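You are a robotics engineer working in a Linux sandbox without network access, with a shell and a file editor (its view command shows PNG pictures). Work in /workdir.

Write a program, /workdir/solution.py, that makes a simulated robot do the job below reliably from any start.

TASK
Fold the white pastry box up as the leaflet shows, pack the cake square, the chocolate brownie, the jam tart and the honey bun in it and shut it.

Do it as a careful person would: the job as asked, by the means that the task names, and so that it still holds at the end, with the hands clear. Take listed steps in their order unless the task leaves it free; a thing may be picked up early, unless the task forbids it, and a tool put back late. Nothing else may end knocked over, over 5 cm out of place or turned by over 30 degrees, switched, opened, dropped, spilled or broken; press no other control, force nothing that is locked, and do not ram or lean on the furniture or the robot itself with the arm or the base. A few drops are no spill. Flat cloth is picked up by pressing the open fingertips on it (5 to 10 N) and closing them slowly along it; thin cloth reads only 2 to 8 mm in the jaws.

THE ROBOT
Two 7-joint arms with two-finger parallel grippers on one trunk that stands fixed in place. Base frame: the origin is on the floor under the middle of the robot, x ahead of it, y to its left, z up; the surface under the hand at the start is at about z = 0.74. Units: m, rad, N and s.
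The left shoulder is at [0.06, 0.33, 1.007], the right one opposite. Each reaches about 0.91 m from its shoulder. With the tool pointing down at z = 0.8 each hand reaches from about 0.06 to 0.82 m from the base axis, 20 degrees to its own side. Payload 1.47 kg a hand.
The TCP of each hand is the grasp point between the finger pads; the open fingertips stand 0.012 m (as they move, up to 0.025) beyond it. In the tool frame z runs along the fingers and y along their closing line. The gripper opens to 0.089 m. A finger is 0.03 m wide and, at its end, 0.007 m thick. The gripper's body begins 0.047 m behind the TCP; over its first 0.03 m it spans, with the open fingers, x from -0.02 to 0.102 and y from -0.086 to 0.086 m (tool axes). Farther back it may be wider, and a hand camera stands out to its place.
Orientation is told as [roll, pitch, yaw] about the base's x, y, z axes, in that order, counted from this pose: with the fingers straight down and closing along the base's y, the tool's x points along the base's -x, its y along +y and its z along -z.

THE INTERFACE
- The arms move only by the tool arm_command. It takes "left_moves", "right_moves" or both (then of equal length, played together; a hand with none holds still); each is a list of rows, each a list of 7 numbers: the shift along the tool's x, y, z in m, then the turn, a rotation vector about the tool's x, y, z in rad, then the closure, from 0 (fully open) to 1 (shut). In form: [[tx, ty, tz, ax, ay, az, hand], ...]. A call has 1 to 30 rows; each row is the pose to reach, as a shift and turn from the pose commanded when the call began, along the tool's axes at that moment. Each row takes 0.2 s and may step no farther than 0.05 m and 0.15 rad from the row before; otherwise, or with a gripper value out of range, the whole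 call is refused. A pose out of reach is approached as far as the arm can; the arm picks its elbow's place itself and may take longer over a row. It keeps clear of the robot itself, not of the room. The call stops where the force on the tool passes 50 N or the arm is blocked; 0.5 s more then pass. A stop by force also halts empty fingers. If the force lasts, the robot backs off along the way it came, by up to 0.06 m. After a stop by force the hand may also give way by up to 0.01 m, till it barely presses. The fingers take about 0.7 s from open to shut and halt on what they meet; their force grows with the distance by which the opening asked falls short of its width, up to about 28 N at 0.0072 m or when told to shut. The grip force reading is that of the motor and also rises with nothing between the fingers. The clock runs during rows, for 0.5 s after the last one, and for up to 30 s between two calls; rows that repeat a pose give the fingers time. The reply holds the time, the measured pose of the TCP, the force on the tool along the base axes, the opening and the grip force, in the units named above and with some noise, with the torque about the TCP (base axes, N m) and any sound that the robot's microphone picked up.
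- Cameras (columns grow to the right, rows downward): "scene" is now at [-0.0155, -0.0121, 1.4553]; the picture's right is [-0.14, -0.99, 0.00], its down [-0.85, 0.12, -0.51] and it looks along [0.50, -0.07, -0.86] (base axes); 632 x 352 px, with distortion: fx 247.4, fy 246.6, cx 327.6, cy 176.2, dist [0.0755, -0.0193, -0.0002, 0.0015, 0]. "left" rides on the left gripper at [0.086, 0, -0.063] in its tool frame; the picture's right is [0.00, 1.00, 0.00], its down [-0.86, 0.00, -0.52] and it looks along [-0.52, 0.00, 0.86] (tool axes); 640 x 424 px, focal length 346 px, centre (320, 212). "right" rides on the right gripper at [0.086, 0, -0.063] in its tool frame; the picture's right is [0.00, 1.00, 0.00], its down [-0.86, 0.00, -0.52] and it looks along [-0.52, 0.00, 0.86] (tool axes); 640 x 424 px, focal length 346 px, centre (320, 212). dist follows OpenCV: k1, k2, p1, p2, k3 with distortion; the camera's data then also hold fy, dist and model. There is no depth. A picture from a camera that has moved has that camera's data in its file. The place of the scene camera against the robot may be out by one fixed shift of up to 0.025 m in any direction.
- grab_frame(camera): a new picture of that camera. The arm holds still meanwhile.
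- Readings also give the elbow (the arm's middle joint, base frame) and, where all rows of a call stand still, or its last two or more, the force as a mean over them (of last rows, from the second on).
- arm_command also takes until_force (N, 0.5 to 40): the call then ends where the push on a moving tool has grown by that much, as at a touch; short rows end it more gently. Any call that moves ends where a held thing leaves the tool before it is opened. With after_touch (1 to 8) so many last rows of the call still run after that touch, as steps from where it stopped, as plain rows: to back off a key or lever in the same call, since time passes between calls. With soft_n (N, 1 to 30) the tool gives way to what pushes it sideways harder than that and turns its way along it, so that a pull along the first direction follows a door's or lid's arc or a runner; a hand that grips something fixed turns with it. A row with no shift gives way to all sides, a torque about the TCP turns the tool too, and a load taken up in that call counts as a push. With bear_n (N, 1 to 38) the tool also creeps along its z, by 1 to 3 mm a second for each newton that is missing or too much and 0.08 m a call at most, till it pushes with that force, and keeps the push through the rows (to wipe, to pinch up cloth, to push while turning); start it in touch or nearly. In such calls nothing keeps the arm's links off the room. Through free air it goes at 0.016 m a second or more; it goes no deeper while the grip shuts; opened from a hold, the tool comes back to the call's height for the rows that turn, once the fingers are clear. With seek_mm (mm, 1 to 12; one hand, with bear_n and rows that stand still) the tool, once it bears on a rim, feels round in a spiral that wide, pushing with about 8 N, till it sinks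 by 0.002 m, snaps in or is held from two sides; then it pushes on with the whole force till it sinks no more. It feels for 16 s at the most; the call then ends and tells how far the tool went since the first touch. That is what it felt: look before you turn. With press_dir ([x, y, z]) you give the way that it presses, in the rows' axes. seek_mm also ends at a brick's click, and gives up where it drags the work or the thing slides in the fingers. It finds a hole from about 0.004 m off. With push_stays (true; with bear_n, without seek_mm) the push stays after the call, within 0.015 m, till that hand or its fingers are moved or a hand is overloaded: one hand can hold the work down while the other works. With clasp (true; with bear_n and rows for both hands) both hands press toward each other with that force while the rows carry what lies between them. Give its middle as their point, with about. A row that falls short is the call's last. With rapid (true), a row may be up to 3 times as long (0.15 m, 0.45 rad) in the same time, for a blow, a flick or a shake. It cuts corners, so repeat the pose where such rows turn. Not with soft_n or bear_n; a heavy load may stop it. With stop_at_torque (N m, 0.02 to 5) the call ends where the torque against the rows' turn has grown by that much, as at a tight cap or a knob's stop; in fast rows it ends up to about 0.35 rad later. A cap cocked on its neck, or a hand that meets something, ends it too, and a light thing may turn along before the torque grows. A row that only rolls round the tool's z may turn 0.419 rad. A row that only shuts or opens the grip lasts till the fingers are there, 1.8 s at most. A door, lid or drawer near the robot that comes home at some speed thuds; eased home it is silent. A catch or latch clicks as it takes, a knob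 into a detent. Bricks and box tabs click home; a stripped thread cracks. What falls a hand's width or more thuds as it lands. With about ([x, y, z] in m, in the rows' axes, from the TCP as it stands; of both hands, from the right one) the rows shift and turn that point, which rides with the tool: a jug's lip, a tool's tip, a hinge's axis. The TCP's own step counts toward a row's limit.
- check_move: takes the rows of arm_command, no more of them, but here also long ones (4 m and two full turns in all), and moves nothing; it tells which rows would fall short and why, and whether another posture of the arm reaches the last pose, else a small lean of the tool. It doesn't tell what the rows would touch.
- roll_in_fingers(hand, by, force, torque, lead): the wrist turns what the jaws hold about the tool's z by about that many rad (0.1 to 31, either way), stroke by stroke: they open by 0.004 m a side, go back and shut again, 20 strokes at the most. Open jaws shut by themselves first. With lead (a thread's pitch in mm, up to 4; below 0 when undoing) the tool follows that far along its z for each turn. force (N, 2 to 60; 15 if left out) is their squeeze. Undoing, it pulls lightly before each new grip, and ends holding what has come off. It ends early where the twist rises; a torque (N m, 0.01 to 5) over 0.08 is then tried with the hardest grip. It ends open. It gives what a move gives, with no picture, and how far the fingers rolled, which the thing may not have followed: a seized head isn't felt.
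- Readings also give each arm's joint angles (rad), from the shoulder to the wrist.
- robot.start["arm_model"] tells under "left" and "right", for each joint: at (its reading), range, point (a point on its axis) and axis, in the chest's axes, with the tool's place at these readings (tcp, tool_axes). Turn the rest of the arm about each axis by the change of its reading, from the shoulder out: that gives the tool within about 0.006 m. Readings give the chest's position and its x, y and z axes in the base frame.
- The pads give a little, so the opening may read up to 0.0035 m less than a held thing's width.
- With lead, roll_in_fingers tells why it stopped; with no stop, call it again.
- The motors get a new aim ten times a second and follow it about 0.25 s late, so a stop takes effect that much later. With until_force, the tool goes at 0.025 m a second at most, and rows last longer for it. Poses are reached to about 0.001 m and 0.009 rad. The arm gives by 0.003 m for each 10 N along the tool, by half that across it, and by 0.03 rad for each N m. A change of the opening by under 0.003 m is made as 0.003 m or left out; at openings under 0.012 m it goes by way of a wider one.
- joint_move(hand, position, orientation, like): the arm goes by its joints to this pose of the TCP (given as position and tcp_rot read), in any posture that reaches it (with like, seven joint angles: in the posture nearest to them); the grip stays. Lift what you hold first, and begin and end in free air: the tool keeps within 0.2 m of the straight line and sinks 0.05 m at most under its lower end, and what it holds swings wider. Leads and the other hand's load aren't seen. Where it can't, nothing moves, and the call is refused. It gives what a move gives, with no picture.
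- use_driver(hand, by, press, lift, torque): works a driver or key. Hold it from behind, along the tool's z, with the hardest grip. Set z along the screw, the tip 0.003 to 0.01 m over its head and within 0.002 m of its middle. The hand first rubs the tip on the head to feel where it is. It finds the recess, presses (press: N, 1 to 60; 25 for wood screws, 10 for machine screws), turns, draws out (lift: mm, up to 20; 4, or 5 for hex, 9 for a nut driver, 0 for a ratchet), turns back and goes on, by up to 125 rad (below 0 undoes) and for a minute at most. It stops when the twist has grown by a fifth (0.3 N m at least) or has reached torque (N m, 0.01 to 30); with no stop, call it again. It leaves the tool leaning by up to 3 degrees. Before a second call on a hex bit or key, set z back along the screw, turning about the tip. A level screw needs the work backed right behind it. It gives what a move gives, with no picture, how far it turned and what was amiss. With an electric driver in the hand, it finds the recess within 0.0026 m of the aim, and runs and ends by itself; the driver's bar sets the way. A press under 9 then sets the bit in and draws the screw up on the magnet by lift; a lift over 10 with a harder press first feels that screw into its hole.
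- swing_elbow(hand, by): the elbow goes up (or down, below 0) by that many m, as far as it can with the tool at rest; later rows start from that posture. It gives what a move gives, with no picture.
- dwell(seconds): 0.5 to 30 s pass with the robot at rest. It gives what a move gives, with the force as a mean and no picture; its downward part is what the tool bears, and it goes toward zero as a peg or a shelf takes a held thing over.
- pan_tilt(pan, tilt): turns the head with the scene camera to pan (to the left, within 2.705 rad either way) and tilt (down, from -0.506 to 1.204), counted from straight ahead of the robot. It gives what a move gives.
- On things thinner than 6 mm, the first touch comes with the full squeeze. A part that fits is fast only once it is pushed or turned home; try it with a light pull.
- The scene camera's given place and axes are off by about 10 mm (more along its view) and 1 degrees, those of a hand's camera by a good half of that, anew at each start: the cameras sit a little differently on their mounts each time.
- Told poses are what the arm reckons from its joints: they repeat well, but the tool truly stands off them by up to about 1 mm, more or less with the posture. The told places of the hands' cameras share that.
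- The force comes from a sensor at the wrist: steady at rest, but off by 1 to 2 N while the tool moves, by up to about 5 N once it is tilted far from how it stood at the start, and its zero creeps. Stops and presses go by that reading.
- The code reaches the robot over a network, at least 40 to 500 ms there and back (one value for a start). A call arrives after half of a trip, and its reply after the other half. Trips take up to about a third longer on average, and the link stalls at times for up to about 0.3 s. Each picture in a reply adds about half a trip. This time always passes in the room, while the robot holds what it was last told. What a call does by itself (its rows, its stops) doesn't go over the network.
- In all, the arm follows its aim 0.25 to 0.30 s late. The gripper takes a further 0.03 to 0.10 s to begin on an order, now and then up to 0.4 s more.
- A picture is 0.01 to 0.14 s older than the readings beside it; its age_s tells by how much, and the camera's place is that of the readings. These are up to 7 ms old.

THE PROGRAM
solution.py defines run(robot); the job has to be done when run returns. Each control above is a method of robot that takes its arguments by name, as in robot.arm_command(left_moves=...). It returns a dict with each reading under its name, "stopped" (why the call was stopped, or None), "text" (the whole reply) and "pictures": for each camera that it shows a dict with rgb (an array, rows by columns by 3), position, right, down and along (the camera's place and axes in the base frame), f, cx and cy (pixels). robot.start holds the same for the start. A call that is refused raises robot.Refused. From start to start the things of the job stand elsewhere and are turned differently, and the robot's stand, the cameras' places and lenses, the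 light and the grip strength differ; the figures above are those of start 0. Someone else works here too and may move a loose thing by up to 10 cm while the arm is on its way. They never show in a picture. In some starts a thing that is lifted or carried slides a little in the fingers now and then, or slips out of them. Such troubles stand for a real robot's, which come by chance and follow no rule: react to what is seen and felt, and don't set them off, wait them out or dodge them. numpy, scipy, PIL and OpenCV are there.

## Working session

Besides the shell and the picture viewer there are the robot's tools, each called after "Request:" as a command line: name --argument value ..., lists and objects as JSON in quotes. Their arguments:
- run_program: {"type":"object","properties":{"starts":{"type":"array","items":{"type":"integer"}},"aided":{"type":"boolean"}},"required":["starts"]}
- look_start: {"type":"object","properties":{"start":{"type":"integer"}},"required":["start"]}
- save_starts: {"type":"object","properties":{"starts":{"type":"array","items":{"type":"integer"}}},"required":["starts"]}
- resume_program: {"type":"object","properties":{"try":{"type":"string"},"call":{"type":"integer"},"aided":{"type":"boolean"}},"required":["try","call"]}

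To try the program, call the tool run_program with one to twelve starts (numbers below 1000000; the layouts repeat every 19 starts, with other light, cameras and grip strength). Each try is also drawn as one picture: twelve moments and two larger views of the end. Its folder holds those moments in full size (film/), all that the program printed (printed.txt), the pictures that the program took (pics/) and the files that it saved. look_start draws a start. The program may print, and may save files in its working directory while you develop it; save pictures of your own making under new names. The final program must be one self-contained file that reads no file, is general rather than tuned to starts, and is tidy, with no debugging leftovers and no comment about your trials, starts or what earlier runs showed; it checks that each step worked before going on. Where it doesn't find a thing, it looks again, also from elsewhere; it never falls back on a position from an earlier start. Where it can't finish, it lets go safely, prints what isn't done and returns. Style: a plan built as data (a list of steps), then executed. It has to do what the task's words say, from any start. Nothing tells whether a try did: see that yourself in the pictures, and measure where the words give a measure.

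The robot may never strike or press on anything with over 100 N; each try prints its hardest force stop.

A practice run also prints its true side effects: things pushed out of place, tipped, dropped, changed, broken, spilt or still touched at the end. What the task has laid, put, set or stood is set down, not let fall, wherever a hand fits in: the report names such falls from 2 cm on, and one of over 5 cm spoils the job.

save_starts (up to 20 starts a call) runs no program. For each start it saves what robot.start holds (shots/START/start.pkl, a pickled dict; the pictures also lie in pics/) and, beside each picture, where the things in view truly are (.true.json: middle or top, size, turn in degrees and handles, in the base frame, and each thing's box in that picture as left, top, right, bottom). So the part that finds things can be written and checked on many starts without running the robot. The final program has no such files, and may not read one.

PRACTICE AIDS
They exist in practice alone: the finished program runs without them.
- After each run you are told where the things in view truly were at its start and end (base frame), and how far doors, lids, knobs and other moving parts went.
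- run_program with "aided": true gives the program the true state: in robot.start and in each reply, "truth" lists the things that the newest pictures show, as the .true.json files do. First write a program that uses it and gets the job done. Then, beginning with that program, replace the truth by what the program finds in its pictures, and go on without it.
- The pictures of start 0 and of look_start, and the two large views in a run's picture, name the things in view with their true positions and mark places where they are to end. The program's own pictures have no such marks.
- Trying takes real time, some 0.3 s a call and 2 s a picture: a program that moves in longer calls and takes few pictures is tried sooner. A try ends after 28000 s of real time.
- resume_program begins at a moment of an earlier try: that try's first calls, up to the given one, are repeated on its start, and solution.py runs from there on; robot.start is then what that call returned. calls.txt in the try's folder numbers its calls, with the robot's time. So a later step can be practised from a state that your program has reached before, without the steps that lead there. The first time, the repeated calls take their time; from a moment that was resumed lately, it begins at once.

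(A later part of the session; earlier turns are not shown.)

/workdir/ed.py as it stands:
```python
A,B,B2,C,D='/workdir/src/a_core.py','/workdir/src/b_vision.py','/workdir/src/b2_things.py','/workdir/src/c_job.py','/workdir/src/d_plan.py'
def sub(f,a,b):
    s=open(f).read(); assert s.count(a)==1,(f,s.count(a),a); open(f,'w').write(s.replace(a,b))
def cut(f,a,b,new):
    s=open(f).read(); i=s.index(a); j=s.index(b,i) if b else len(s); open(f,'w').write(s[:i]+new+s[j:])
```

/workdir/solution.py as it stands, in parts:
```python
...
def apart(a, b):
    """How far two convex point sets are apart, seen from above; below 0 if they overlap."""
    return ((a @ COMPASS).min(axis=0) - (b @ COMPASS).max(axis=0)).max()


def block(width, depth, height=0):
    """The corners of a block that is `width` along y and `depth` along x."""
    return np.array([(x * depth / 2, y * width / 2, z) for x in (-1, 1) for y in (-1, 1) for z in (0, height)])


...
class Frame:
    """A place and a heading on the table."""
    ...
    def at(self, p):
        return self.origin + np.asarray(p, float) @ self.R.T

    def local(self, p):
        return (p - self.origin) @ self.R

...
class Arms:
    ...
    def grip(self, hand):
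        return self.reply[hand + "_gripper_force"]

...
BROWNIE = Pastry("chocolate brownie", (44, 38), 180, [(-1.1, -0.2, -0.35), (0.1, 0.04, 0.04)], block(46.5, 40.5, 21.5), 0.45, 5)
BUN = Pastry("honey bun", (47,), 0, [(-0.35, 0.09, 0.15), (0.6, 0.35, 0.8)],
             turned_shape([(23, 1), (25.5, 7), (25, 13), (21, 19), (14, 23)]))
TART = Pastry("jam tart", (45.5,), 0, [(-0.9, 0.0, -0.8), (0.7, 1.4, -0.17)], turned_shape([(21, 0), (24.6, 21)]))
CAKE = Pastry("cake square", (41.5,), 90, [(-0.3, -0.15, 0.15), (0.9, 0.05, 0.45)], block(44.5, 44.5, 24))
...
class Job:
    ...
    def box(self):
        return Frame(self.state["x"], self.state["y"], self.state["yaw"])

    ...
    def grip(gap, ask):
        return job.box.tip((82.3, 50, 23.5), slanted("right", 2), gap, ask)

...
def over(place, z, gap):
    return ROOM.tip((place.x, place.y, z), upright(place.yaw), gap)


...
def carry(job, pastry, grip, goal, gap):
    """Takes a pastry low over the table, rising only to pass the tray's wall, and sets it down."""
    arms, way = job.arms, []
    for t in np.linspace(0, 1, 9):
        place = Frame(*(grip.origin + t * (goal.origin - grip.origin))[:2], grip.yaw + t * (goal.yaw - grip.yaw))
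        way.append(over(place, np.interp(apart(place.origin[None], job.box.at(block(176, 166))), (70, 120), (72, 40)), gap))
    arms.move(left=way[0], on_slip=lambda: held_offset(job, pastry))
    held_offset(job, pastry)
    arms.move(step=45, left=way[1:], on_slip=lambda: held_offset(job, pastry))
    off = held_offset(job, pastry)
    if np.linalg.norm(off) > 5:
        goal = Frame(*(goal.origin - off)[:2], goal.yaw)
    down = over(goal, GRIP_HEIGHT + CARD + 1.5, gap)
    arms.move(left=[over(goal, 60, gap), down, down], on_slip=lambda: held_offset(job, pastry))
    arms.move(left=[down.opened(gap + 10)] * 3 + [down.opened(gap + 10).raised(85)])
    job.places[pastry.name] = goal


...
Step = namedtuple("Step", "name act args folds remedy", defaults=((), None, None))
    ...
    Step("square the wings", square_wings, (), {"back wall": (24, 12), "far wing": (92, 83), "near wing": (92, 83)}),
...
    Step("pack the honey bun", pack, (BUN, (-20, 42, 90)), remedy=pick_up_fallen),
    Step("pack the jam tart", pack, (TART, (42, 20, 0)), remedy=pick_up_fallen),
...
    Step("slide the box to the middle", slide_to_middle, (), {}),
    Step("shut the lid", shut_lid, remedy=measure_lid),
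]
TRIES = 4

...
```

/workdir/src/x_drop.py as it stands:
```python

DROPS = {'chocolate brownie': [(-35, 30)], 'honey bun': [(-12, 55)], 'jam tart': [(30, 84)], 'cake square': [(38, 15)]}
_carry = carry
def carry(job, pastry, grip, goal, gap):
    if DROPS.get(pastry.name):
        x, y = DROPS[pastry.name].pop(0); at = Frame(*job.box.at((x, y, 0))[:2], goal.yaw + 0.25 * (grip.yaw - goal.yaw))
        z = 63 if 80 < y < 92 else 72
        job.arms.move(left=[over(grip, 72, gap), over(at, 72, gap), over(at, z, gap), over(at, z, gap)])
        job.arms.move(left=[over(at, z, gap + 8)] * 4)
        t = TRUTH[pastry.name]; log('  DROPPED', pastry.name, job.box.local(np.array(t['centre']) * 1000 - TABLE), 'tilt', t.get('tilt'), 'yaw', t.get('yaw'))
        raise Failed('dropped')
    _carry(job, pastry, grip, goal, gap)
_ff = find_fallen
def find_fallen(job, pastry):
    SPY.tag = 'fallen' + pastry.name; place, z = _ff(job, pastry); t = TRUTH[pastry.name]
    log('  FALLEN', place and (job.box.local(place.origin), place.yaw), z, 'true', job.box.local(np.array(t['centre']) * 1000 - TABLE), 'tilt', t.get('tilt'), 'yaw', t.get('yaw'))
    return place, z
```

```bash
cd /workdir && cat > e_.py <<'E'
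from ed import *
sub(C,'''    """Takes a pastry low over the table, rising only to pass the tray's wall, and sets it down."""
    arms, way = job.arms, []
    for t in np.linspace(0, 1, 9):
        place = Frame(*(grip.origin + t * (goal.origin - grip.origin))[:2], grip.yaw + t * (goal.yaw - grip.yaw))
        way.append(over(place, np.interp(apart(place.origin[None], job.box.at(block(176, 166))), (70, 120), (72, 40)), gap))
''','''    """Takes a pastry low over the table, then squarely across the front wall and past the packed ones, and sets it down."""
    arms, start, end = job.arms, job.box.local(grip.origin), job.box.local(goal.origin)
    gate, tray = job.box.at((end[0], np.clip(start[1], end[1], 125), 0)), job.box.at(block(176, 166))
    places = [Frame(*(grip.origin + t * (gate - grip.origin))[:2], grip.yaw + t * (goal.yaw - grip.yaw)) for t in np.linspace(0, 1, 7)]
    way = [over(place, np.interp(apart(place.origin[None], tray), (70, 120), (72, 40)), gap) for place in places + [goal]]
''')
s=open(D).read()
a=s.index('    Step("pack the chocolate brownie"'); b=s.index('    Step("slide the box to the middle"')
s=s[:a]+'''    Step("pack the cake square", pack, (CAKE, (25, -44, 90)), remedy=pick_up_fallen),
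    Step("pack the chocolate brownie", pack, (BROWNIE, (-44, -24, 0)), remedy=pick_up_fallen),
    Step("pack the jam tart", pack, (TART, (-22, 42, 90)), remedy=pick_up_fallen),
    Step("pack the honey bun", pack, (BUN, (41, 23, 0)), remedy=pick_up_fallen),
'''+s[b:]
open(D,'w').write(s)
E
python e_.py && ./mk final && cp solution.py final_v4.py && diff final_v3.py final_v4.py | grep -c '^[<>]'; sed -n 1,60p sim.py | cut -c1-220
```

```text
73
# dry run on all layouts: python3 sim.py [starts] ; V=1 prints joints
import os,sys,pickle,json,glob,numpy as np
for f in('a_core.py','b_vision.py','b2_things.py','c_job.py','d_plan.py'): exec(compile(open('/workdir/src/'+f).read(),f,'exec'))
sind,cosd=sin,cos
exec(open('/workdir/geom.py').read().split('def leaflet')[0])
class M:
    def __init__(s,q): s.p=(q.p+TABLE)/1000; s.R=q.R; s.grip=1-q.gap/OPEN
LIM=float(os.environ.get('LIM',8)); STEPS=eval(os.environ.get('STEPS','range(99)'))
def dry(s):
    st=pickle.load(open(f'/workdir/shots/{s}/start.pkl','rb'))
    T={x['name']:x for f in glob.glob(f'/workdir/shots/{s}/pics/*.true.json') for x in json.load(open(f))['things']}
    b=T['white pastry box']; edge={6:205,16:205,17:205,9:255,0:255,11:256,7:305,15:305,18:305,12:305,1:255,2:255,3:255,13:255,4:205,5:205,8:205,10:225,14:255}[s]
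    l=T.get('box leaflet') or dict(yaw=-90,centre=[edge/1000+0.42,b['centre'][1]-0.05])
    n=np.array([cos(l['yaw']+90),sin(l['yaw']+90)]); leaf=np.r_[np.array(l['centre'][:2])-0.0965*n,0.74],n
    leaf1=leaf; l2=T.get('t-shirt leaflet') or dict(centre=[edge/1000+0.484,0.25]); leaf2=np.array([l2['centre'][0]-0.0965,l2['centre'][1],0.74]),np.array([1.,0]); pk=ROOM
    K={h:Kin(h,st) for h in HANDS}; Q={h:st[h+'_joint angles'] for h in HANDS}; out=[]; cnt=[0,0]
    class R: start=st; Refused=KeyError
    job=Job(R); A=job.arms
    def send(batch,options):
        nonlocal Q
        Q,msg=clearance(K,Q,{h:M(q) for h,q in A.aim.items()},{h:[M(q) for q in r] for h,r in batch.items()},leaf)
        msg=' '.join(m for m in msg.split() if float(m.split('=')[1].split('@')[0])<LIM)
        f=sys._getframe(2)
        while f.f_code.co_name in('travel','bear','ease_off','hold_down'): f=f.f_back
        if (msg or os.environ.get('V')) and cur in STEPS: out.append(f'{cur}.{f.f_code.co_name[:10]}:{f.f_lineno-f.f_code.co_firstlineno} {msg} '+' '.join(h[0]+str(np.round(Q[h],2).tolist()) for h in batch if os.environ.
        for h,r in batch.items(): A.aim[h]=r[-1]; A.reply[h+'_joint angles']=Q[h]
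        A.clicks+=1
        cnt[0]+=1; cnt[1]+=len(r); return len(r)
    A.unwind=lambda h:0; A.send=send; A.pose=lambda h:A.aim[h]; A.gap=lambda h:3; job.view=lambda c:None; job.fit=lambda v,f:True
    G=globals(); pose=dict(x=b['centre'][0]*1000,y=b['centre'][1]*1000,yaw=b['yaw']%360-180)
    G['find_blank']=lambda j: j.state.update(pose); G['search_place']=G['refine']=lambda v,s,*a:s; G['support']=lambda *a:(500,500)
    G['find_wood_edge']=lambda v,s,xs,ys,w:(Frame(edge,0,0) if w else Frame(*leaf[0][:2]*1000,l['yaw']+90),100)
    G['find_pastry']=lambda v,s,p,*a,**k: job.places.get(p.name) or Frame(T[p.name]['centre'][0]*1000,T[p.name]['centre'][1]*1000,T[p.name]['yaw']+90)
    G['held_offset']=lambda *a:np.zeros(3); A.grip=lambda h:2; A.reply=dict(A.reply); G['Failed']=ZeroDivisionError
    if os.path.exists('/workdir/simhooks.py'): exec(open('/workdir/simhooks.py').read(),G,locals())
    for cur,step in enumerate(PLAN):
        if cur>max(STEPS): break
        if step.act is pack: leaf=leaf2; pl=job.places[step.args[0].name]; g=best_grip(job,step.args[0],60); out.append(f'[{g.yaw:.0f} r{finger_room(job,step.args[0],g,step.args[0].grips[0]+16):.0f} s{finger_room(job,ste
        else: leaf=leaf1
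        if cur==20: G['_lit']=G['look_into_tray']; G['look_into_tray']=lambda j:set()
        carry_out(job,step)
        if cur==20: G['look_into_tray']=G['_lit']
        if cur==14: pk=job.box
        if cur==2: work=job.box
    return f"## {s} edge {edge} box {pose['x']:.0f},{pose['y']:.0f} work y {work.y:.0f} pack {pk.x:.0f},{pk.y:.0f} leaf {leaf[0][0]:.3f} calls,rows {cnt}\n   "+('\n   ' if os.environ.get('V') else '; ').join(out)
if __name__=='__main__':
    from multiprocessing import Pool
    with Pool(2) as p:
        for r in p.imap(dry,[int(a) for a in sys.argv[1:]] or range(19)): print(r,flush=True)
```

```bash
cd /workdir && sed -i "s/^DROPS = .*/DROPS = {'cake square': [(25, 30)], 'honey bun': [(41, 40)], 'chocolate brownie': [(-44, 84)], 'jam tart': [(-22, 125)]}/" src/x_drop.py && sed -i 's/goal.yaw + 0.25 \* (grip.yaw - goal.yaw)/goal.yaw/' src/x_drop.py && ./mk dev from=074_start20:15 cheat=0 exp=x_drop.py
```

```text
resume 074_start20 call 196
```

Request:
resume_program --try "074_start20" --call 196 --aided true

```text
start 20: the program ran to its end; ended at 729 s after 138 calls; force stops 0; side effects: bake bun was dropped, not set down; honey bun was let fall 6 cm into its place; picture: runs/089_start20/film.png
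truly, at the start (base frame, m): white pastry box middle [0.439, -0.166, 0.741], turned 164.0 degrees; cake square middle [0.362, 0.241, 0.752], turned 145.0 degrees; white pastry box inside top [0.439, -0.167, 0.743], turned 164.0 degrees; chocolate brownie middle [0.438, 0.163, 0.751], turned -160.0 degrees; jam tart middle [0.544, 0.113, 0.75], turned -88.0 degrees; honey bun middle [0.319, 0.035, 0.752], turned 121.0 degrees; white pastry box front wall middle [0.47, -0.059, 0.741], turned to -0.0 degrees (shut 90.0, open 0.0); white pastry box wall top middle [0.478, -0.032, 0.741], turned to -0.0 degrees (shut 90.0, open 0.0); white pastry box right side middle [0.337, -0.136, 0.741], turned to 0.0 degrees (shut 90.0, open 0.0); white pastry box left side middle [0.541, -0.195, 0.741], turned to 0.0 degrees (shut 90.0, open 0.0); white pastry box right front ear middle [0.369, -0.028, 0.741], turned to -0.0 degrees (shut 90.0, open 0.0); white pastry box inner wall middle [0.486, -0.006, 0.741], turned to 0.0 degrees (shut 90.0, open 0.0); white pastry box left front ear middle [0.572, -0.087, 0.741], turned to -0.0 degrees (shut 90.0, open 0.0); white pastry box back wall middle [0.408, -0.273, 0.741], turned to -0.0 degrees (shut 90.0, open 0.0); white pastry box right back ear middle [0.307, -0.243, 0.741], turned to 0.0 degrees (shut 90.0, open 0.0); white pastry box left back ear middle [0.51, -0.302, 0.741], turned to 0.0 degrees (shut 90.0, open 0.0)
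truly, at the end (base frame, m): white pastry box inside top [0.42, 0.004, 0.743], turned 179.0 degrees; white pastry box wall top middle [0.421, 0.09, 0.791], turned to 89.6 degrees (shut 90.0, open 0.0); white pastry box lid middle [0.42, -0.001, 0.789], turned to 93.4 degrees (shut 90.0, open 0.0); white pastry box lid flap middle [0.421, 0.081, 0.768], turned to 86.3 degrees (shut 90.0, open 0.0); white pastry box inner wall middle [0.421, 0.086, 0.766], turned to 89.6 degrees (shut 90.0, open 0.0); white pastry box front wall middle [0.421, 0.093, 0.766], turned to 89.4 degrees (shut 90.0, open 0.0); white pastry box right lid wing middle [0.344, 0.003, 0.77], turned to 92.0 degrees (shut 90.0, open 0.0); white pastry box left lid wing middle [0.496, 0.001, 0.77], turned to 91.7 degrees (shut 90.0, open 0.0); white pastry box right side middle [0.339, 0.007, 0.766], turned to 91.0 degrees (shut 90.0, open 0.0); white pastry box left side middle [0.501, 0.005, 0.766], turned to 90.2 degrees (shut 90.0, open 0.0); white pastry box back wall middle [0.419, -0.082, 0.766], turned to 87.5 degrees (shut 90.0, open 0.0); box leaflet middle [0.701, -0.24, 0.873], turned -86.0 degrees; folded yellow t-shirt middle [0.41, 0.401, 0.77], turned -89.0 degrees; folded pink t-shirt middle [0.416, 0.406, 0.75], turned -91.0 degrees; t-shirt leaflet middle [0.739, 0.3, 0.873], turned -90.0 degrees
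truly, parts that move: white pastry box front wall turns from 90 (shut) to 0 (open) degrees: -0 at the start, -0 to 90 on the way, 89.4 at the end; white pastry box wall top turns from 90 (shut) to 0 (open) degrees: -0 at the start, -0 to 91.4 on the way, 89.6 at the end; white pastry box right side turns from 90 (shut) to 0 (open) degrees: 0 at the start, 0 to 91.1 on the way, 91 at the end; white pastry box left side turns from 90 (shut) to 0 (open) degrees: 0 at the start, 0 to 90.3 on the way, 90.2 at the end; white pastry box right front ear turns from 90 (shut) to 0 (open) degrees: -0 at the start, -0 to 89.6 on the way, 89.6 at the end; white pastry box inner wall turns from 90 (shut) to 0 (open) degrees: 0 at the start, 0 to 89.6 on the way, 89.6 at the end; white pastry box left front ear turns from 90 (shut) to 0 (open) degrees: -0 at the start, -0 to 89.6 on the way, 89.6 at the end; white pastry box back wall turns from 90 (shut) to 0 (open) degrees: -0 at the start, -0 to 90.6 on the way, 87.5 at the end
```

```bash
cd /workdir && grep "==\|DROPPED\|FALLEN\|!!\|tray\|take:5\|seen" runs/089_start20/log.txt | grep -v look_into | sed 's/ R\[[^ ]* / /; s/array//g' | cut -c1-220 | head -70
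```

```text
== 15 pack the cake square after call 196 t=471.2
   202 take:5 L[-61,399,8]F[0,0,0]g42/1.4  d[0,-3]+0 
  DROPPED cake square [26.3 30.3 15. ] tilt 0 yaw -180.0
  !! dropped
  FALLEN (([26.7, 29.6,  0. ]), 0) 3.0 true [26.3 30.3 15. ] tilt 0 yaw -180.0
   212 take:5 L[27,30,10]F[0,0,0]g42/1.4  d[0,-3]+0 
  tray {'uare': (([ 25., -41.]), ([ 25., -41.]))}
== 16 pack the chocolate brownie after call 220 t=515.1
   226 take:5 L[15,324,7]F[0,0,0]g44/1.5  d[1,0]+0 
  DROPPED chocolate brownie [-44.7  86.6  63. ] tilt 7 yaw 90.0
  !! dropped
  FALLEN None None true [-44.7  86.6  63. ] tilt 7 yaw 90.0
   251 take:5 L[51,134,7]F[0,0,0]g44/0  d[1,0]+0 
   252 take:5 L[51,134,7]F[0,0,0]g39/1.2  d[1,0]+0 
  tray {'uare': (([ 24., -41.]), ([ 25., -40.])), 'wnie': (([-45., -23.]), ([-44., -23.]))}
== 17 pack the jam tart after call 260 t=590.1
   266 take:5 L[121,273,7]F[0,0,0]g46/2.0  d[1,1]+0 
  DROPPED jam tart [-67.5 145.5  10. ] tilt 0 yaw -33.0
  !! dropped
  FALLEN None None true [-67.5 145.5  10. ] tilt 0 yaw -33.0
   285 take:5 L[-69,145,8]F[0,0,0]g46/1.5  d[1,1]+0 
  tray {'tart': (([-23.,  43.]), ([-24.,  43.])), 'wnie': (([-44., -23.]), ([-45., -23.])), 'uare': (([ 25., -40.]), ([ 24., -39.]))}
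== 18 pack the honey bun after call 293 t=640.4
   299 take:5 L[-103,196,7]F[0,0,0]g47/0.9  d[0,1]+0 
  DROPPED honey bun [42.3 39.6 15. ] tilt 0 yaw 44.0
  !! dropped
  FALLEN (([40.5, 39.5,  0. ]), 0) 3.0 true [42.3 39.6 15. ] tilt 0 yaw 44.0
  tray {' bun': (([41., 40.]), ([43., 39.])), 'uare': (([ 25., -40.]), ([ 25., -40.])), 'wnie': (([-45., -22.]), ([-44., -23.])), 'tart': (([-23.,  43.]), ([-23.,  43.]))}
== 19 slide the box to the middle after call 308 t=668.6
  seen fw=89 wt=89 iw=90 bw=23 flap=65 fs=89 ffe=113 fbe=90 fw=86 ns=90 nfe=111 nbe=91 nw=91 x=420 yaw=-0 | true fs=90 ns=91 nbe=91 fw=89 wt=90 iw=90 fw=92 nw=92 flap=65 x=420 yaw=0 | err fw=-5.9
== 20 shut the lid after call 315 t=684.4
  seen fw=90 wt=89 iw=90 bw=86 lid=92 flap=86 fs=88 ffe=113 fbe=90 fw=86 ns=90 nfe=111 nbe=91 nw=91 x=419 y=7 yaw=-1 | true fs=90 ns=91 fw=89 wt=90 iw=90 bw=88 lid=93 fw=92 nw=92 flap=86 x=420 y=6 yaw=-1 | err fw=-5.5
  tray {}
== end 334 fs=90 ns=91 ffe=90 nfe=90 fbe=89 nbe=90 fw=89 wt=90 iw=90 bw=88 lid=93 fw=92 nw=92 flap=86 x=420 y=6 yaw=-1
```

```bash
cd /workdir && ./mk final && cmp solution.py final_v4.py && awk 'length>140' solution.py | wc -l; grep -n "truth\|open(\|pickle\|log(" solution.py
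```

```text
0
381:        self.pale = np.log(self.rgb[:, :, 2].astype(np.float32) + 20)
382:        red, green, blue = np.moveaxis(np.log(self.rgb.astype(np.float32) + 10), 2, 0)
```

Request:
run_program --starts '[134,135,136,137,138,140,142,143,144,145,146,150]'

```text
start 134: the program ran to its end; ended at 651 s after 300 calls; force stops 1, the hardest at 50 N; side effects: none; picture: runs/090_start134/film.png
truly, at the start (base frame, m): white pastry box middle [0.439, -0.166, 0.741], turned 164.0 degrees; cake square middle [0.362, 0.241, 0.752], turned 145.0 degrees; white pastry box inside top [0.439, -0.167, 0.743], turned 164.0 degrees; chocolate brownie middle [0.438, 0.163, 0.751], turned -160.0 degrees; jam tart middle [0.544, 0.113, 0.75], turned -88.0 degrees; honey bun middle [0.319, 0.035, 0.752], turned 121.0 degrees; white pastry box front wall middle [0.47, -0.059, 0.741], turned to -0.0 degrees (shut 90.0, open 0.0); white pastry box wall top middle [0.478, -0.032, 0.741], turned to -0.0 degrees (shut 90.0, open 0.0); white pastry box right side middle [0.337, -0.136, 0.741], turned to 0.0 degrees (shut 90.0, open 0.0); white pastry box left side middle [0.541, -0.195, 0.741], turned to 0.0 degrees (shut 90.0, open 0.0); white pastry box right front ear middle [0.369, -0.028, 0.741], turned to -0.0 degrees (shut 90.0, open 0.0); white pastry box inner wall middle [0.486, -0.006, 0.741], turned to 0.0 degrees (shut 90.0, open 0.0); white pastry box left front ear middle [0.572, -0.087, 0.741], turned to -0.0 degrees (shut 90.0, open 0.0); white pastry box back wall middle [0.408, -0.273, 0.741], turned to -0.0 degrees (shut 90.0, open 0.0); folded yellow t-shirt middle [0.41, 0.401, 0.77], turned -89.0 degrees; box leaflet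 middle [0.701, -0.24, 0.873], turned -86.0 degrees
truly, at the end (base frame, m): white pastry box inside top [0.422, 0.005, 0.743], turned -180.0 degrees; white pastry box wall top middle [0.422, 0.09, 0.791], turned to 90.1 degrees (shut 90.0, open 0.0); white pastry box lid middle [0.422, 0.0, 0.789], turned to 93.6 degrees (shut 90.0, open 0.0); white pastry box lid flap middle [0.422, 0.082, 0.767], turned to 86.1 degrees (shut 90.0, open 0.0); white pastry box inner wall middle [0.422, 0.086, 0.766], turned to 89.1 degrees (shut 90.0, open 0.0); white pastry box front wall middle [0.422, 0.093, 0.766], turned to 89.4 degrees (shut 90.0, open 0.0); white pastry box right lid wing middle [0.346, 0.002, 0.77], turned to 91.5 degrees (shut 90.0, open 0.0); white pastry box left lid wing middle [0.499, 0.003, 0.77], turned to 91.3 degrees (shut 90.0, open 0.0); white pastry box right side middle [0.341, 0.006, 0.766], turned to 91.0 degrees (shut 90.0, open 0.0); white pastry box left side middle [0.504, 0.007, 0.766], turned to 90.0 degrees (shut 90.0, open 0.0); white pastry box back wall middle [0.422, -0.081, 0.766], turned to 87.5 degrees (shut 90.0, open 0.0); box leaflet middle [0.701, -0.24, 0.873], turned -86.0 degrees; folded yellow t-shirt middle [0.41, 0.401, 0.77], turned -89.0 degrees; folded pink t-shirt middle [0.416, 0.406, 0.75], turned -91.0 degrees; t-shirt leaflet middle [0.739, 0.3, 0.873], turned -90.0 degrees
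truly, parts that move: white pastry box front wall turns from 90 (shut) to 0 (open) degrees: -0 at the start, -0 to 93.2 on the way, 89.4 at the end; white pastry box wall top turns from 90 (shut) to 0 (open) degrees: -0 at the start, -0 to 98.5 on the way, 90.1 at the end; white pastry box right side turns from 90 (shut) to 0 (open) degrees: 0 at the start, 0 to 137.5 on the way, 91 at the end; white pastry box left side turns from 90 (shut) to 0 (open) degrees: 0 at the start, 0 to 141.6 on the way, 90 at the end; white pastry box right front ear turns from 90 (shut) to 0 (open) degrees: -0 at the start, -4 to 172 on the way, 89.6 at the end; white pastry box inner wall turns from 90 (shut) to 0 (open) degrees: 0 at the start, 0 to 109.7 on the way, 89.1 at the end; white pastry box left front ear turns from 90 (shut) to 0 (open) degrees: -0 at the start, -14.5 to 172 on the way, 89.6 at the end; white pastry box back wall turns from 90 (shut) to 0 (open) degrees: -0 at the start, -0 to 91.4 on the way, 87.5 at the end

start 135: the program ran to its end; ended at 565 s after 266 calls; force stops 0; side effects: none; picture: runs/090_start135/film.png
truly, at the start (base frame, m): white pastry box middle [0.454, -0.206, 0.741], turned 171.0 degrees; cake square middle [0.641, 0.042, 0.752], turned 146.0 degrees; white pastry box inside top [0.454, -0.208, 0.743], turned 171.0 degrees; chocolate brownie middle [0.492, 0.086, 0.751], turned 179.0 degrees; jam tart middle [0.361, 0.242, 0.75], turned -45.0 degrees; honey bun middle [0.342, 0.079, 0.752], turned 29.0 degrees; white pastry box right side middle [0.35, -0.188, 0.741], turned to 0.0 degrees (shut 90.0, open 0.0); white pastry box front wall middle [0.473, -0.096, 0.741], turned to -0.0 degrees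 (shut 90.0, open 0.0); white pastry box left side middle [0.559, -0.223, 0.741], turned to 0.0 degrees (shut 90.0, open 0.0); white pastry box back wall middle [0.436, -0.316, 0.741], turned to -0.0 degrees (shut 90.0, open 0.0); white pastry box wall top middle [0.477, -0.069, 0.741], turned to -0.0 degrees (shut 90.0, open 0.0); white pastry box right front ear middle [0.368, -0.077, 0.741], turned to -0.0 degrees (shut 90.0, open 0.0); white pastry box right back ear middle [0.332, -0.298, 0.741], turned to 0.0 degrees (shut 90.0, open 0.0); white pastry box left front ear middle [0.577, -0.112, 0.741], turned to -0.0 degrees (shut 90.0, open 0.0); box leaflet middle [0.696, -0.241, 0.873], turned -95.0 degrees; white pastry box inner wall middle [0.482, -0.041, 0.741], turned to 0.0 degrees (shut 90.0, open 0.0)
truly, at the end (base frame, m): white pastry box inside top [0.421, 0.007, 0.743], turned 180.0 degrees; white pastry box wall top middle [0.422, 0.092, 0.791], turned to 88.6 degrees (shut 90.0, open 0.0); white pastry box lid middle [0.421, 0.001, 0.789], turned to 93.4 degrees (shut 90.0, open 0.0); white pastry box lid flap middle [0.422, 0.084, 0.768], turned to 86.3 degrees (shut 90.0, open 0.0); white pastry box inner wall middle [0.422, 0.088, 0.767], turned to 90.6 degrees (shut 90.0, open 0.0); white pastry box front wall middle [0.422, 0.095, 0.766], turned to 89.4 degrees (shut 90.0, open 0.0); white pastry box right lid wing middle [0.345, 0.005, 0.77], turned to 91.7 degrees (shut 90.0, open 0.0); white pastry box left lid wing middle [0.498, 0.004, 0.77], turned to 91.5 degrees (shut 90.0, open 0.0); white pastry box right side middle [0.34, 0.009, 0.766], turned to 91.2 degrees (shut 90.0, open 0.0); white pastry box left side middle [0.503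, 0.008, 0.766], turned to 90.5 degrees (shut 90.0, open 0.0); white pastry box back wall middle [0.421, -0.079, 0.766], turned to 87.5 degrees (shut 90.0, open 0.0); box leaflet middle [0.696, -0.241, 0.873], turned -95.0 degrees; folded yellow t-shirt middle [0.41, 0.401, 0.77], turned -89.0 degrees; folded pink t-shirt middle [0.416, 0.407, 0.75], turned -91.0 degrees; t-shirt leaflet middle [0.739, 0.3, 0.873], turned -90.0 degrees
truly, parts that move: white pastry box right side turns from 90 (shut) to 0 (open) degrees: 0 at the start, 0 to 136.7 on the way, 91.2 at the end; white pastry box front wall turns from 90 (shut) to 0 (open) degrees: -0 at the start, -0 to 94.8 on the way, 89.4 at the end; white pastry box left side turns from 90 (shut) to 0 (open) degrees: 0 at the start, 0 to 140.3 on the way, 90.5 at the end; white pastry box back wall turns from 90 (shut) to 0 (open) degrees: -0 at the start, -0 to 91 on the way, 87.5 at the end; white pastry box wall top turns from 90 (shut) to 0 (open) degrees: -0 at the start, -0 to 97.8 on the way, 88.6 at the end; white pastry box right front ear turns from 90 (shut) to 0 (open) degrees: -0 at the start, -2.9 to 172 on the way, 89.6 at the end; white pastry box right back ear turns from 90 (shut) to 0 (open) degrees: 0 at the start, -4.6 to 172 on the way, 89.6 at the end; white pastry box left front ear turns from 90 (shut) to 0 (open) degrees: -0 at the start, -11.9 to 172 on the way, 89.6 at the end

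start 136: the program ran to its end; ended at 579 s after 289 calls; force stops 0; side effects: none; picture: runs/090_start136/film.png
truly, at the start (base frame, m): white pastry box middle [0.426, -0.116, 0.741], turned 166.0 degrees; cake square middle [0.445, 0.227, 0.752], turned 149.0 degrees; white pastry box inside top [0.426, -0.118, 0.743], turned 166.0 degrees; chocolate brownie middle [0.33, 0.243, 0.751], turned -156.0 degrees; jam tart middle [0.348, 0.153, 0.75], turned -22.0 degrees; honey bun middle [0.578, 0.166, 0.752], turned 25.0 degrees; folded yellow t-shirt middle [0.41, 0.451, 0.77], turned -89.0 degrees; t-shirt leaflet middle [0.739, 0.35, 0.873], turned -90.0 degrees; folded pink t-shirt middle [0.416, 0.457, 0.75], turned -91.0 degrees; white pastry box right side middle [0.323, -0.091, 0.741], turned to 0.0 degrees (shut 90.0, open 0.0); white pastry box back wall middle [0.4, -0.224, 0.741], turned to -0.0 degrees (shut 90.0, open 0.0); white pastry box right back ear middle [0.297, -0.199, 0.741], turned to 0.0 degrees (shut 90.0, open 0.0); white pastry box front wall middle [0.453, -0.008, 0.741], turned to -0.0 degrees (shut 90.0, open 0.0); white pastry box right front ear middle [0.35, 0.018, 0.741], turned to -0.0 degrees (shut 90.0, open 0.0); white pastry box inner wall middle [0.465, 0.046, 0.741], turned to 0.0 degrees (shut 90.0, open 0.0); white pastry box wall top middle [0.459, 0.019, 0.741], turned to -0.0 degrees (shut 90.0, open 0.0)
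truly, at the end (base frame, m): white pastry box inside top [0.421, 0.002, 0.743], turned -180.0 degrees; white pastry box wall top middle [0.421, 0.087, 0.79], turned to 90.9 degrees (shut 90.0, open 0.0); white pastry box lid middle [0.421, -0.004, 0.79], turned to 93.2 degrees (shut 90.0, open 0.0); white pastry box lid flap middle [0.421, 0.079, 0.769], turned to 86.5 degrees (shut 90.0, open 0.0); white pastry box inner wall middle [0.421, 0.083, 0.766], turned to 88.2 degrees (shut 90.0, open 0.0); white pastry box front wall middle [0.421, 0.09, 0.766], turned to 89.4 degrees (shut 90.0, open 0.0); white pastry box left lid wing middle [0.498, 0.0, 0.771], turned to 91.3 degrees (shut 90.0, open 0.0); white pastry box right lid wing middle [0.344, -0.001, 0.771], turned to 91.3 degrees (shut 90.0, open 0.0); white pastry box right side middle [0.34, 0.003, 0.766], turned to 91.2 degrees (shut 90.0, open 0.0); white pastry box left side middle [0.502, 0.004, 0.766], turned to 90.2 degrees (shut 90.0, open 0.0); white pastry box back wall middle [0.421, -0.084, 0.766], turned to 87.5 degrees (shut 90.0, open 0.0); box leaflet middle [0.691, -0.234, 0.873], turned -93.0 degrees
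truly, parts that move: white pastry box right side turns from 90 (shut) to 0 (open) degrees: 0 at the start, 0 to 137.4 on the way, 91.2 at the end; white pastry box back wall turns from 90 (shut) to 0 (open) degrees: -0 at the start, -0.2 to 91.2 on the way, 87.5 at the end; white pastry box right back ear turns from 90 (shut) to 0 (open) degrees: 0 at the start, -5 to 172 on the way, 89.5 at the end; white pastry box front wall turns from 90 (shut) to 0 (open) degrees: -0 at the start, -0 to 94.4 on the way, 89.4 at the end; white pastry box right front ear turns from 90 (shut) to 0 (open) degrees: -0 at the start, -3.9 to 172 on the way, 89.6 at the end; white pastry box inner wall turns from 90 (shut) to 0 (open) degrees: 0 at the start, -0.2 to 110.1 on the way, 88.2 at the end; white pastry box wall top turns from 90 (shut) to 0 (open) degrees: -0 at the start, -0 to 98.5 on the way, 90.9 at the end; white pastry box lid turns from 90 (shut) to 0 (open) degrees: 0 at the start, -4.1 to 93.2 on the way, 93.2 at the end

start 137: the program ran to its end; ended at 732 s after 331 calls; force stops 1, the hardest at 50 N; side effects: none; picture: runs/090_start137/film.png
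truly, at the start (base frame, m): white pastry box middle [0.393, -0.148, 0.741], turned 168.0 degrees; cake square middle [0.411, 0.146, 0.752], turned -46.0 degrees; white pastry box inside top [0.393, -0.15, 0.743], turned 168.0 degrees; chocolate brownie middle [0.524, 0.178, 0.751], turned -121.0 degrees; jam tart middle [0.329, 0.177, 0.75], turned 116.0 degrees; honey bun middle [0.257, 0.083, 0.752], turned 36.0 degrees; t-shirt leaflet middle [0.689, 0.35, 0.873], turned -90.0 degrees; white pastry box back wall middle [0.369, -0.257, 0.741], turned to -0.0 degrees (shut 90.0, open 0.0); white pastry box left side middle [0.497, -0.171, 0.741], turned to 0.0 degrees (shut 90.0, open 0.0); white pastry box left back ear middle [0.473, -0.279, 0.741], turned to 0.0 degrees (shut 90.0, open 0.0); folded yellow t-shirt middle [0.36, 0.451, 0.77], turned -89.0 degrees; box leaflet middle [0.66, -0.187, 0.873], turned -91.0 degrees; folded pink t-shirt middle [0.366, 0.457, 0.75], turned -91.0 degrees; white pastry box right side middle [0.29, -0.125, 0.741], turned to 0.0 degrees (shut 90.0, open 0.0); white pastry box right back ear middle [0.266, -0.233, 0.741], turned to 0.0 degrees (shut 90.0, open 0.0); white pastry box front wall middle [0.417, -0.039, 0.741], turned to -0.0 degrees (shut 90.0, open 0.0)
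truly, at the end (base frame, m): white pastry box inside top [0.42, 0.005, 0.743], turned 180.0 degrees; white pastry box wall top middle [0.42, 0.09, 0.791], turned to 88.8 degrees (shut 90.0, open 0.0); white pastry box lid middle [0.42, 0.0, 0.79], turned to 93.1 degrees (shut 90.0, open 0.0); white pastry box lid flap middle [0.42, 0.082, 0.769], turned to 86.6 degrees (shut 90.0, open 0.0); white pastry box inner wall middle [0.42, 0.087, 0.766], turned to 90.4 degrees (shut 90.0, open 0.0); white pastry box front wall middle [0.42, 0.094, 0.766], turned to 89.4 degrees (shut 90.0, open 0.0); white pastry box right lid wing middle [0.343, 0.003, 0.771], turned to 92.0 degrees (shut 90.0, open 0.0); white pastry box left lid wing middle [0.496, 0.002, 0.771], turned to 91.9 degrees (shut 90.0, open 0.0); white pastry box right side middle [0.338, 0.007, 0.766], turned to 89.4 degrees (shut 90.0, open 0.0); white pastry box left side middle [0.501, 0.006, 0.766], turned to 89.7 degrees (shut 90.0, open 0.0); white pastry box back wall middle [0.419, -0.081, 0.766], turned to 87.5 degrees (shut 90.0, open 0.0); box leaflet middle [0.66, -0.187, 0.873], turned -91.0 degrees; t-shirt leaflet middle [0.689, 0.35, 0.873], turned -90.0 degrees
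truly, parts that move: white pastry box back wall turns from 90 (shut) to 0 (open) degrees: -0 at the start, -1.5 to 91.5 on the way, 87.5 at the end; white pastry box left side turns from 90 (shut) to 0 (open) degrees: 0 at the start, 0 to 141.2 on the way, 89.7 at the end; white pastry box left back ear turns from 90 (shut) to 0 (open) degrees: 0 at the start, -13.8 to 172 on the way, 89.8 at the end; white pastry box right side turns from 90 (shut) to 0 (open) degrees: 0 at the start, 0 to 137.6 on the way, 89.4 at the end; white pastry box right back ear turns from 90 (shut) to 0 (open) degrees: 0 at the start, -5.9 to 172 on the way, 89.7 at the end; white pastry box front wall turns from 90 (shut) to 0 (open) degrees: -0 at the start, -0 to 93.4 on the way, 89.4 at the end; white pastry box wall top turns from 90 (shut) to 0 (open) degrees: -0 at the start, -0 to 98.3 on the way, 88.8 at the end; white pastry box inner wall turns from 90 (shut) to 0 (open) degrees: 0 at the start, 0 to 109.6 on the way, 90.4 at the end

start 138: the program ran to its end; ended at 691 s after 274 calls; force stops 0; side effects: none; picture: runs/090_start138/film.png
truly, at the start (base frame, m): white pastry box middle [0.375, -0.214, 0.741], turned 179.0 degrees; cake square middle [0.36, 0.121, 0.752], turned 99.0 degrees; white pastry box inside top [0.375, -0.215, 0.743], turned 179.0 degrees; chocolate brownie middle [0.517, 0.07, 0.751], turned -48.0 degrees; jam tart middle [0.524, 0.187, 0.75], turned -27.0 degrees; honey bun middle [0.266, 0.071, 0.752], turned -99.0 degrees; folded yellow t-shirt middle [0.36, 0.351, 0.77], turned -89.0 degrees; t-shirt leaflet middle [0.689, 0.25, 0.873], turned -90.0 degrees; folded pink t-shirt middle [0.366, 0.357, 0.75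], turned -91.0 degrees; white pastry box left side middle [0.482, -0.216, 0.741], turned to 0.0 degrees (shut 90.0, open 0.0); white pastry box inner wall middle [0.378, -0.047, 0.741], turned to 0.0 degrees (shut 90.0, open 0.0); white pastry box front wall middle [0.377, -0.102, 0.741], turned to -0.0 degrees (shut 90.0, open 0.0); white pastry box left front ear middle [0.483, -0.103, 0.741], turned to -0.0 degrees (shut 90.0, open 0.0); box leaflet middle [0.656, -0.287, 0.873], turned -94.0 degrees; white pastry box wall top middle [0.378, -0.074, 0.741], turned to -0.0 degrees (shut 90.0, open 0.0); white pastry box back wall middle [0.373, -0.325, 0.741], turned to -0.0 degrees (shut 90.0, open 0.0)
truly, at the end (base frame, m): white pastry box inside top [0.42, 0.003, 0.743], turned 180.0 degrees; white pastry box wall top middle [0.421, 0.088, 0.791], turned to 90.0 degrees (shut 90.0, open 0.0); white pastry box lid middle [0.42, -0.003, 0.789], turned to 93.2 degrees (shut 90.0, open 0.0); white pastry box lid flap middle [0.421, 0.079, 0.768], turned to 86.5 degrees (shut 90.0, open 0.0); white pastry box inner wall middle [0.421, 0.084, 0.766], turned to 89.2 degrees (shut 90.0, open 0.0); white pastry box front wall middle [0.421, 0.091, 0.766], turned to 89.4 degrees (shut 90.0, open 0.0); white pastry box right lid wing middle [0.344, 0.001, 0.77], turned to 92.8 degrees (shut 90.0, open 0.0); white pastry box left lid wing middle [0.496, -0.001, 0.77], turned to 92.5 degrees (shut 90.0, open 0.0); white pastry box right side middle [0.339, 0.005, 0.766], turned to 90.4 degrees (shut 90.0, open 0.0); white pastry box left side middle [0.502, 0.004, 0.766], turned to 90.4 degrees (shut 90.0, open 0.0); white pastry box back wall middle [0.419, -0.083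, 0.766], turned to 87.5 degrees (shut 90.0, open 0.0); box leaflet middle [0.656, -0.287, 0.873], turned -94.0 degrees; t-shirt leaflet middle [0.689, 0.25, 0.873], turned -90.0 degrees; folded yellow t-shirt middle [0.36, 0.351, 0.77], turned -89.0 degrees; folded pink t-shirt middle [0.366, 0.357, 0.75], turned -91.0 degrees
truly, parts that move: white pastry box left side turns from 90 (shut) to 0 (open) degrees: 0 at the start, 0 to 141.1 on the way, 90.4 at the end; white pastry box inner wall turns from 90 (shut) to 0 (open) degrees: 0 at the start, 0 to 110.5 on the way, 89.2 at the end; white pastry box front wall turns from 90 (shut) to 0 (open) degrees: -0 at the start, -0 to 93.3 on the way, 89.4 at the end; white pastry box left front ear turns from 90 (shut) to 0 (open) degrees: -0 at the start, -13.6 to 172 on the way, 89.6 at the end; white pastry box wall top turns from 90 (shut) to 0 (open) degrees: -0 at the start, -0 to 97.9 on the way, 90 at the end; white pastry box back wall turns from 90 (shut) to 0 (open) degrees: -0 at the start, -0 to 91.2 on the way, 87.5 at the end; white pastry box lid turns from 90 (shut) to 0 (open) degrees: 0 at the start, -2.9 to 93.2 on the way, 93.2 at the end; white pastry box right lid wing turns from 90 (shut) to 0 (open) degrees: 0 at the start, 0 to 172 on the way, 92.8 at the end

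start 140: the program ran to its end; ended at 594 s after 278 calls; force stops 0; side effects: none; picture: runs/090_start140/film.png
truly, at the start (base frame, m): white pastry box middle [0.52, -0.184, 0.741], turned 169.0 degrees; cake square middle [0.488, 0.128, 0.752], turned 4.0 degrees; white pastry box inside top [0.52, -0.185, 0.743], turned 169.0 degrees; chocolate brownie middle [0.372, 0.099, 0.751], turned -98.0 degrees; jam tart middle [0.594, 0.081, 0.75], turned 118.0 degrees; honey bun middle [0.348, -0.048, 0.752], turned 18.0 degrees; box leaflet middle [0.749, -0.304, 0.873], turned -95.0 degrees; white pastry box left back ear middle [0.603, -0.313, 0.741], turned to 0.0 degrees (shut 90.0, open 0.0); white pastry box back wall middle [0.499, -0.293, 0.741], turned to -0.0 degrees (shut 90.0, open 0.0); white pastry box left lid wing middle [0.572, -0.419, 0.741], turned to 0.0 degrees (shut 90.0, open 0.0); white pastry box lid middle [0.478, -0.397, 0.741], turned to 0.0 degrees (shut 90.0, open 0.0); white pastry box left side middle [0.624, -0.204, 0.741], turned to 0.0 degrees (shut 90.0, open 0.0); white pastry box right front ear middle [0.438, -0.053, 0.741], turned to -0.0 degrees (shut 90.0, open 0.0); white pastry box inner wall middle [0.552, -0.02, 0.741], turned to 0.0 degrees (shut 90.0, open 0.0); folded yellow t-shirt middle [0.46, 0.351, 0.77], turned -89.0 degrees; white pastry box wall top middle [0.547, -0.047, 0.741], turned to -0.0 degrees (shut 90.0, open 0.0)
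truly, at the end (base frame, m): white pastry box inside top [0.42, 0.003, 0.743], turned 180.0 degrees; white pastry box wall top middle [0.42, 0.089, 0.791], turned to 88.3 degrees (shut 90.0, open 0.0); white pastry box lid middle [0.42, -0.002, 0.79], turned to 93.2 degrees (shut 90.0, open 0.0); white pastry box lid flap middle [0.42, 0.08, 0.769], turned to 86.5 degrees (shut 90.0, open 0.0); white pastry box inner wall middle [0.42, 0.085, 0.767], turned to 90.8 degrees (shut 90.0, open 0.0); white pastry box front wall middle [0.42, 0.092, 0.766], turned to 89.4 degrees (shut 90.0, open 0.0); white pastry box right lid wing middle [0.344, 0.001, 0.771], turned to 91.0 degrees (shut 90.0, open 0.0); white pastry box left lid wing middle [0.497, 0.001, 0.771], turned to 91.0 degrees (shut 90.0, open 0.0); white pastry box right side middle [0.339, 0.005, 0.766], turned to 89.3 degrees (shut 90.0, open 0.0); white pastry box left side middle [0.502, 0.005, 0.766], turned to 89.6 degrees (shut 90.0, open 0.0); white pastry box back wall middle [0.42, -0.083, 0.766], turned to 87.5 degrees (shut 90.0, open 0.0); folded yellow t-shirt middle [0.46, 0.351, 0.77], turned -89.0 degrees; folded pink t-shirt middle [0.466, 0.356, 0.75], turned -91.0 degrees; box leaflet middle [0.749, -0.304, 0.873], turned -95.0 degrees; t-shirt leaflet middle [0.789, 0.25, 0.873], turned -90.0 degrees
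truly, parts that move: white pastry box left back ear turns from 90 (shut) to 0 (open) degrees: 0 at the start, -14.9 to 172 on the way, 89.4 at the end; white pastry box back wall turns from 90 (shut) to 0 (open) degrees: -0 at the start, -0 to 90.9 on the way, 87.5 at the end; white pastry box left lid wing turns from 90 (shut) to 0 (open) degrees: 0 at the start, 0 to 172 on the way, 91 at the end; white pastry box lid turns from 90 (shut) to 0 (open) degrees: 0 at the start, -2.8 to 93.2 on the way, 93.2 at the end; white pastry box left side turns from 90 (shut) to 0 (open) degrees: 0 at the start, 0 to 141.8 on the way, 89.6 at the end; white pastry box right front ear turns from 90 (shut) to 0 (open) degrees: -0 at the start, -2.8 to 172 on the way, 89.6 at the end; white pastry box inner wall turns from 90 (shut) to 0 (open) degrees: 0 at the start, 0 to 102.4 on the way, 90.8 at the end; white pastry box wall top turns from 90 (shut) to 0 (open) degrees: -0 at the start, -0 to 98.4 on the way, 88.3 at the end

start 142: the program ran to its end; ended at 576 s after 284 calls; force stops 1, the hardest at 50 N; side effects: none; picture: runs/090_start142/film.png
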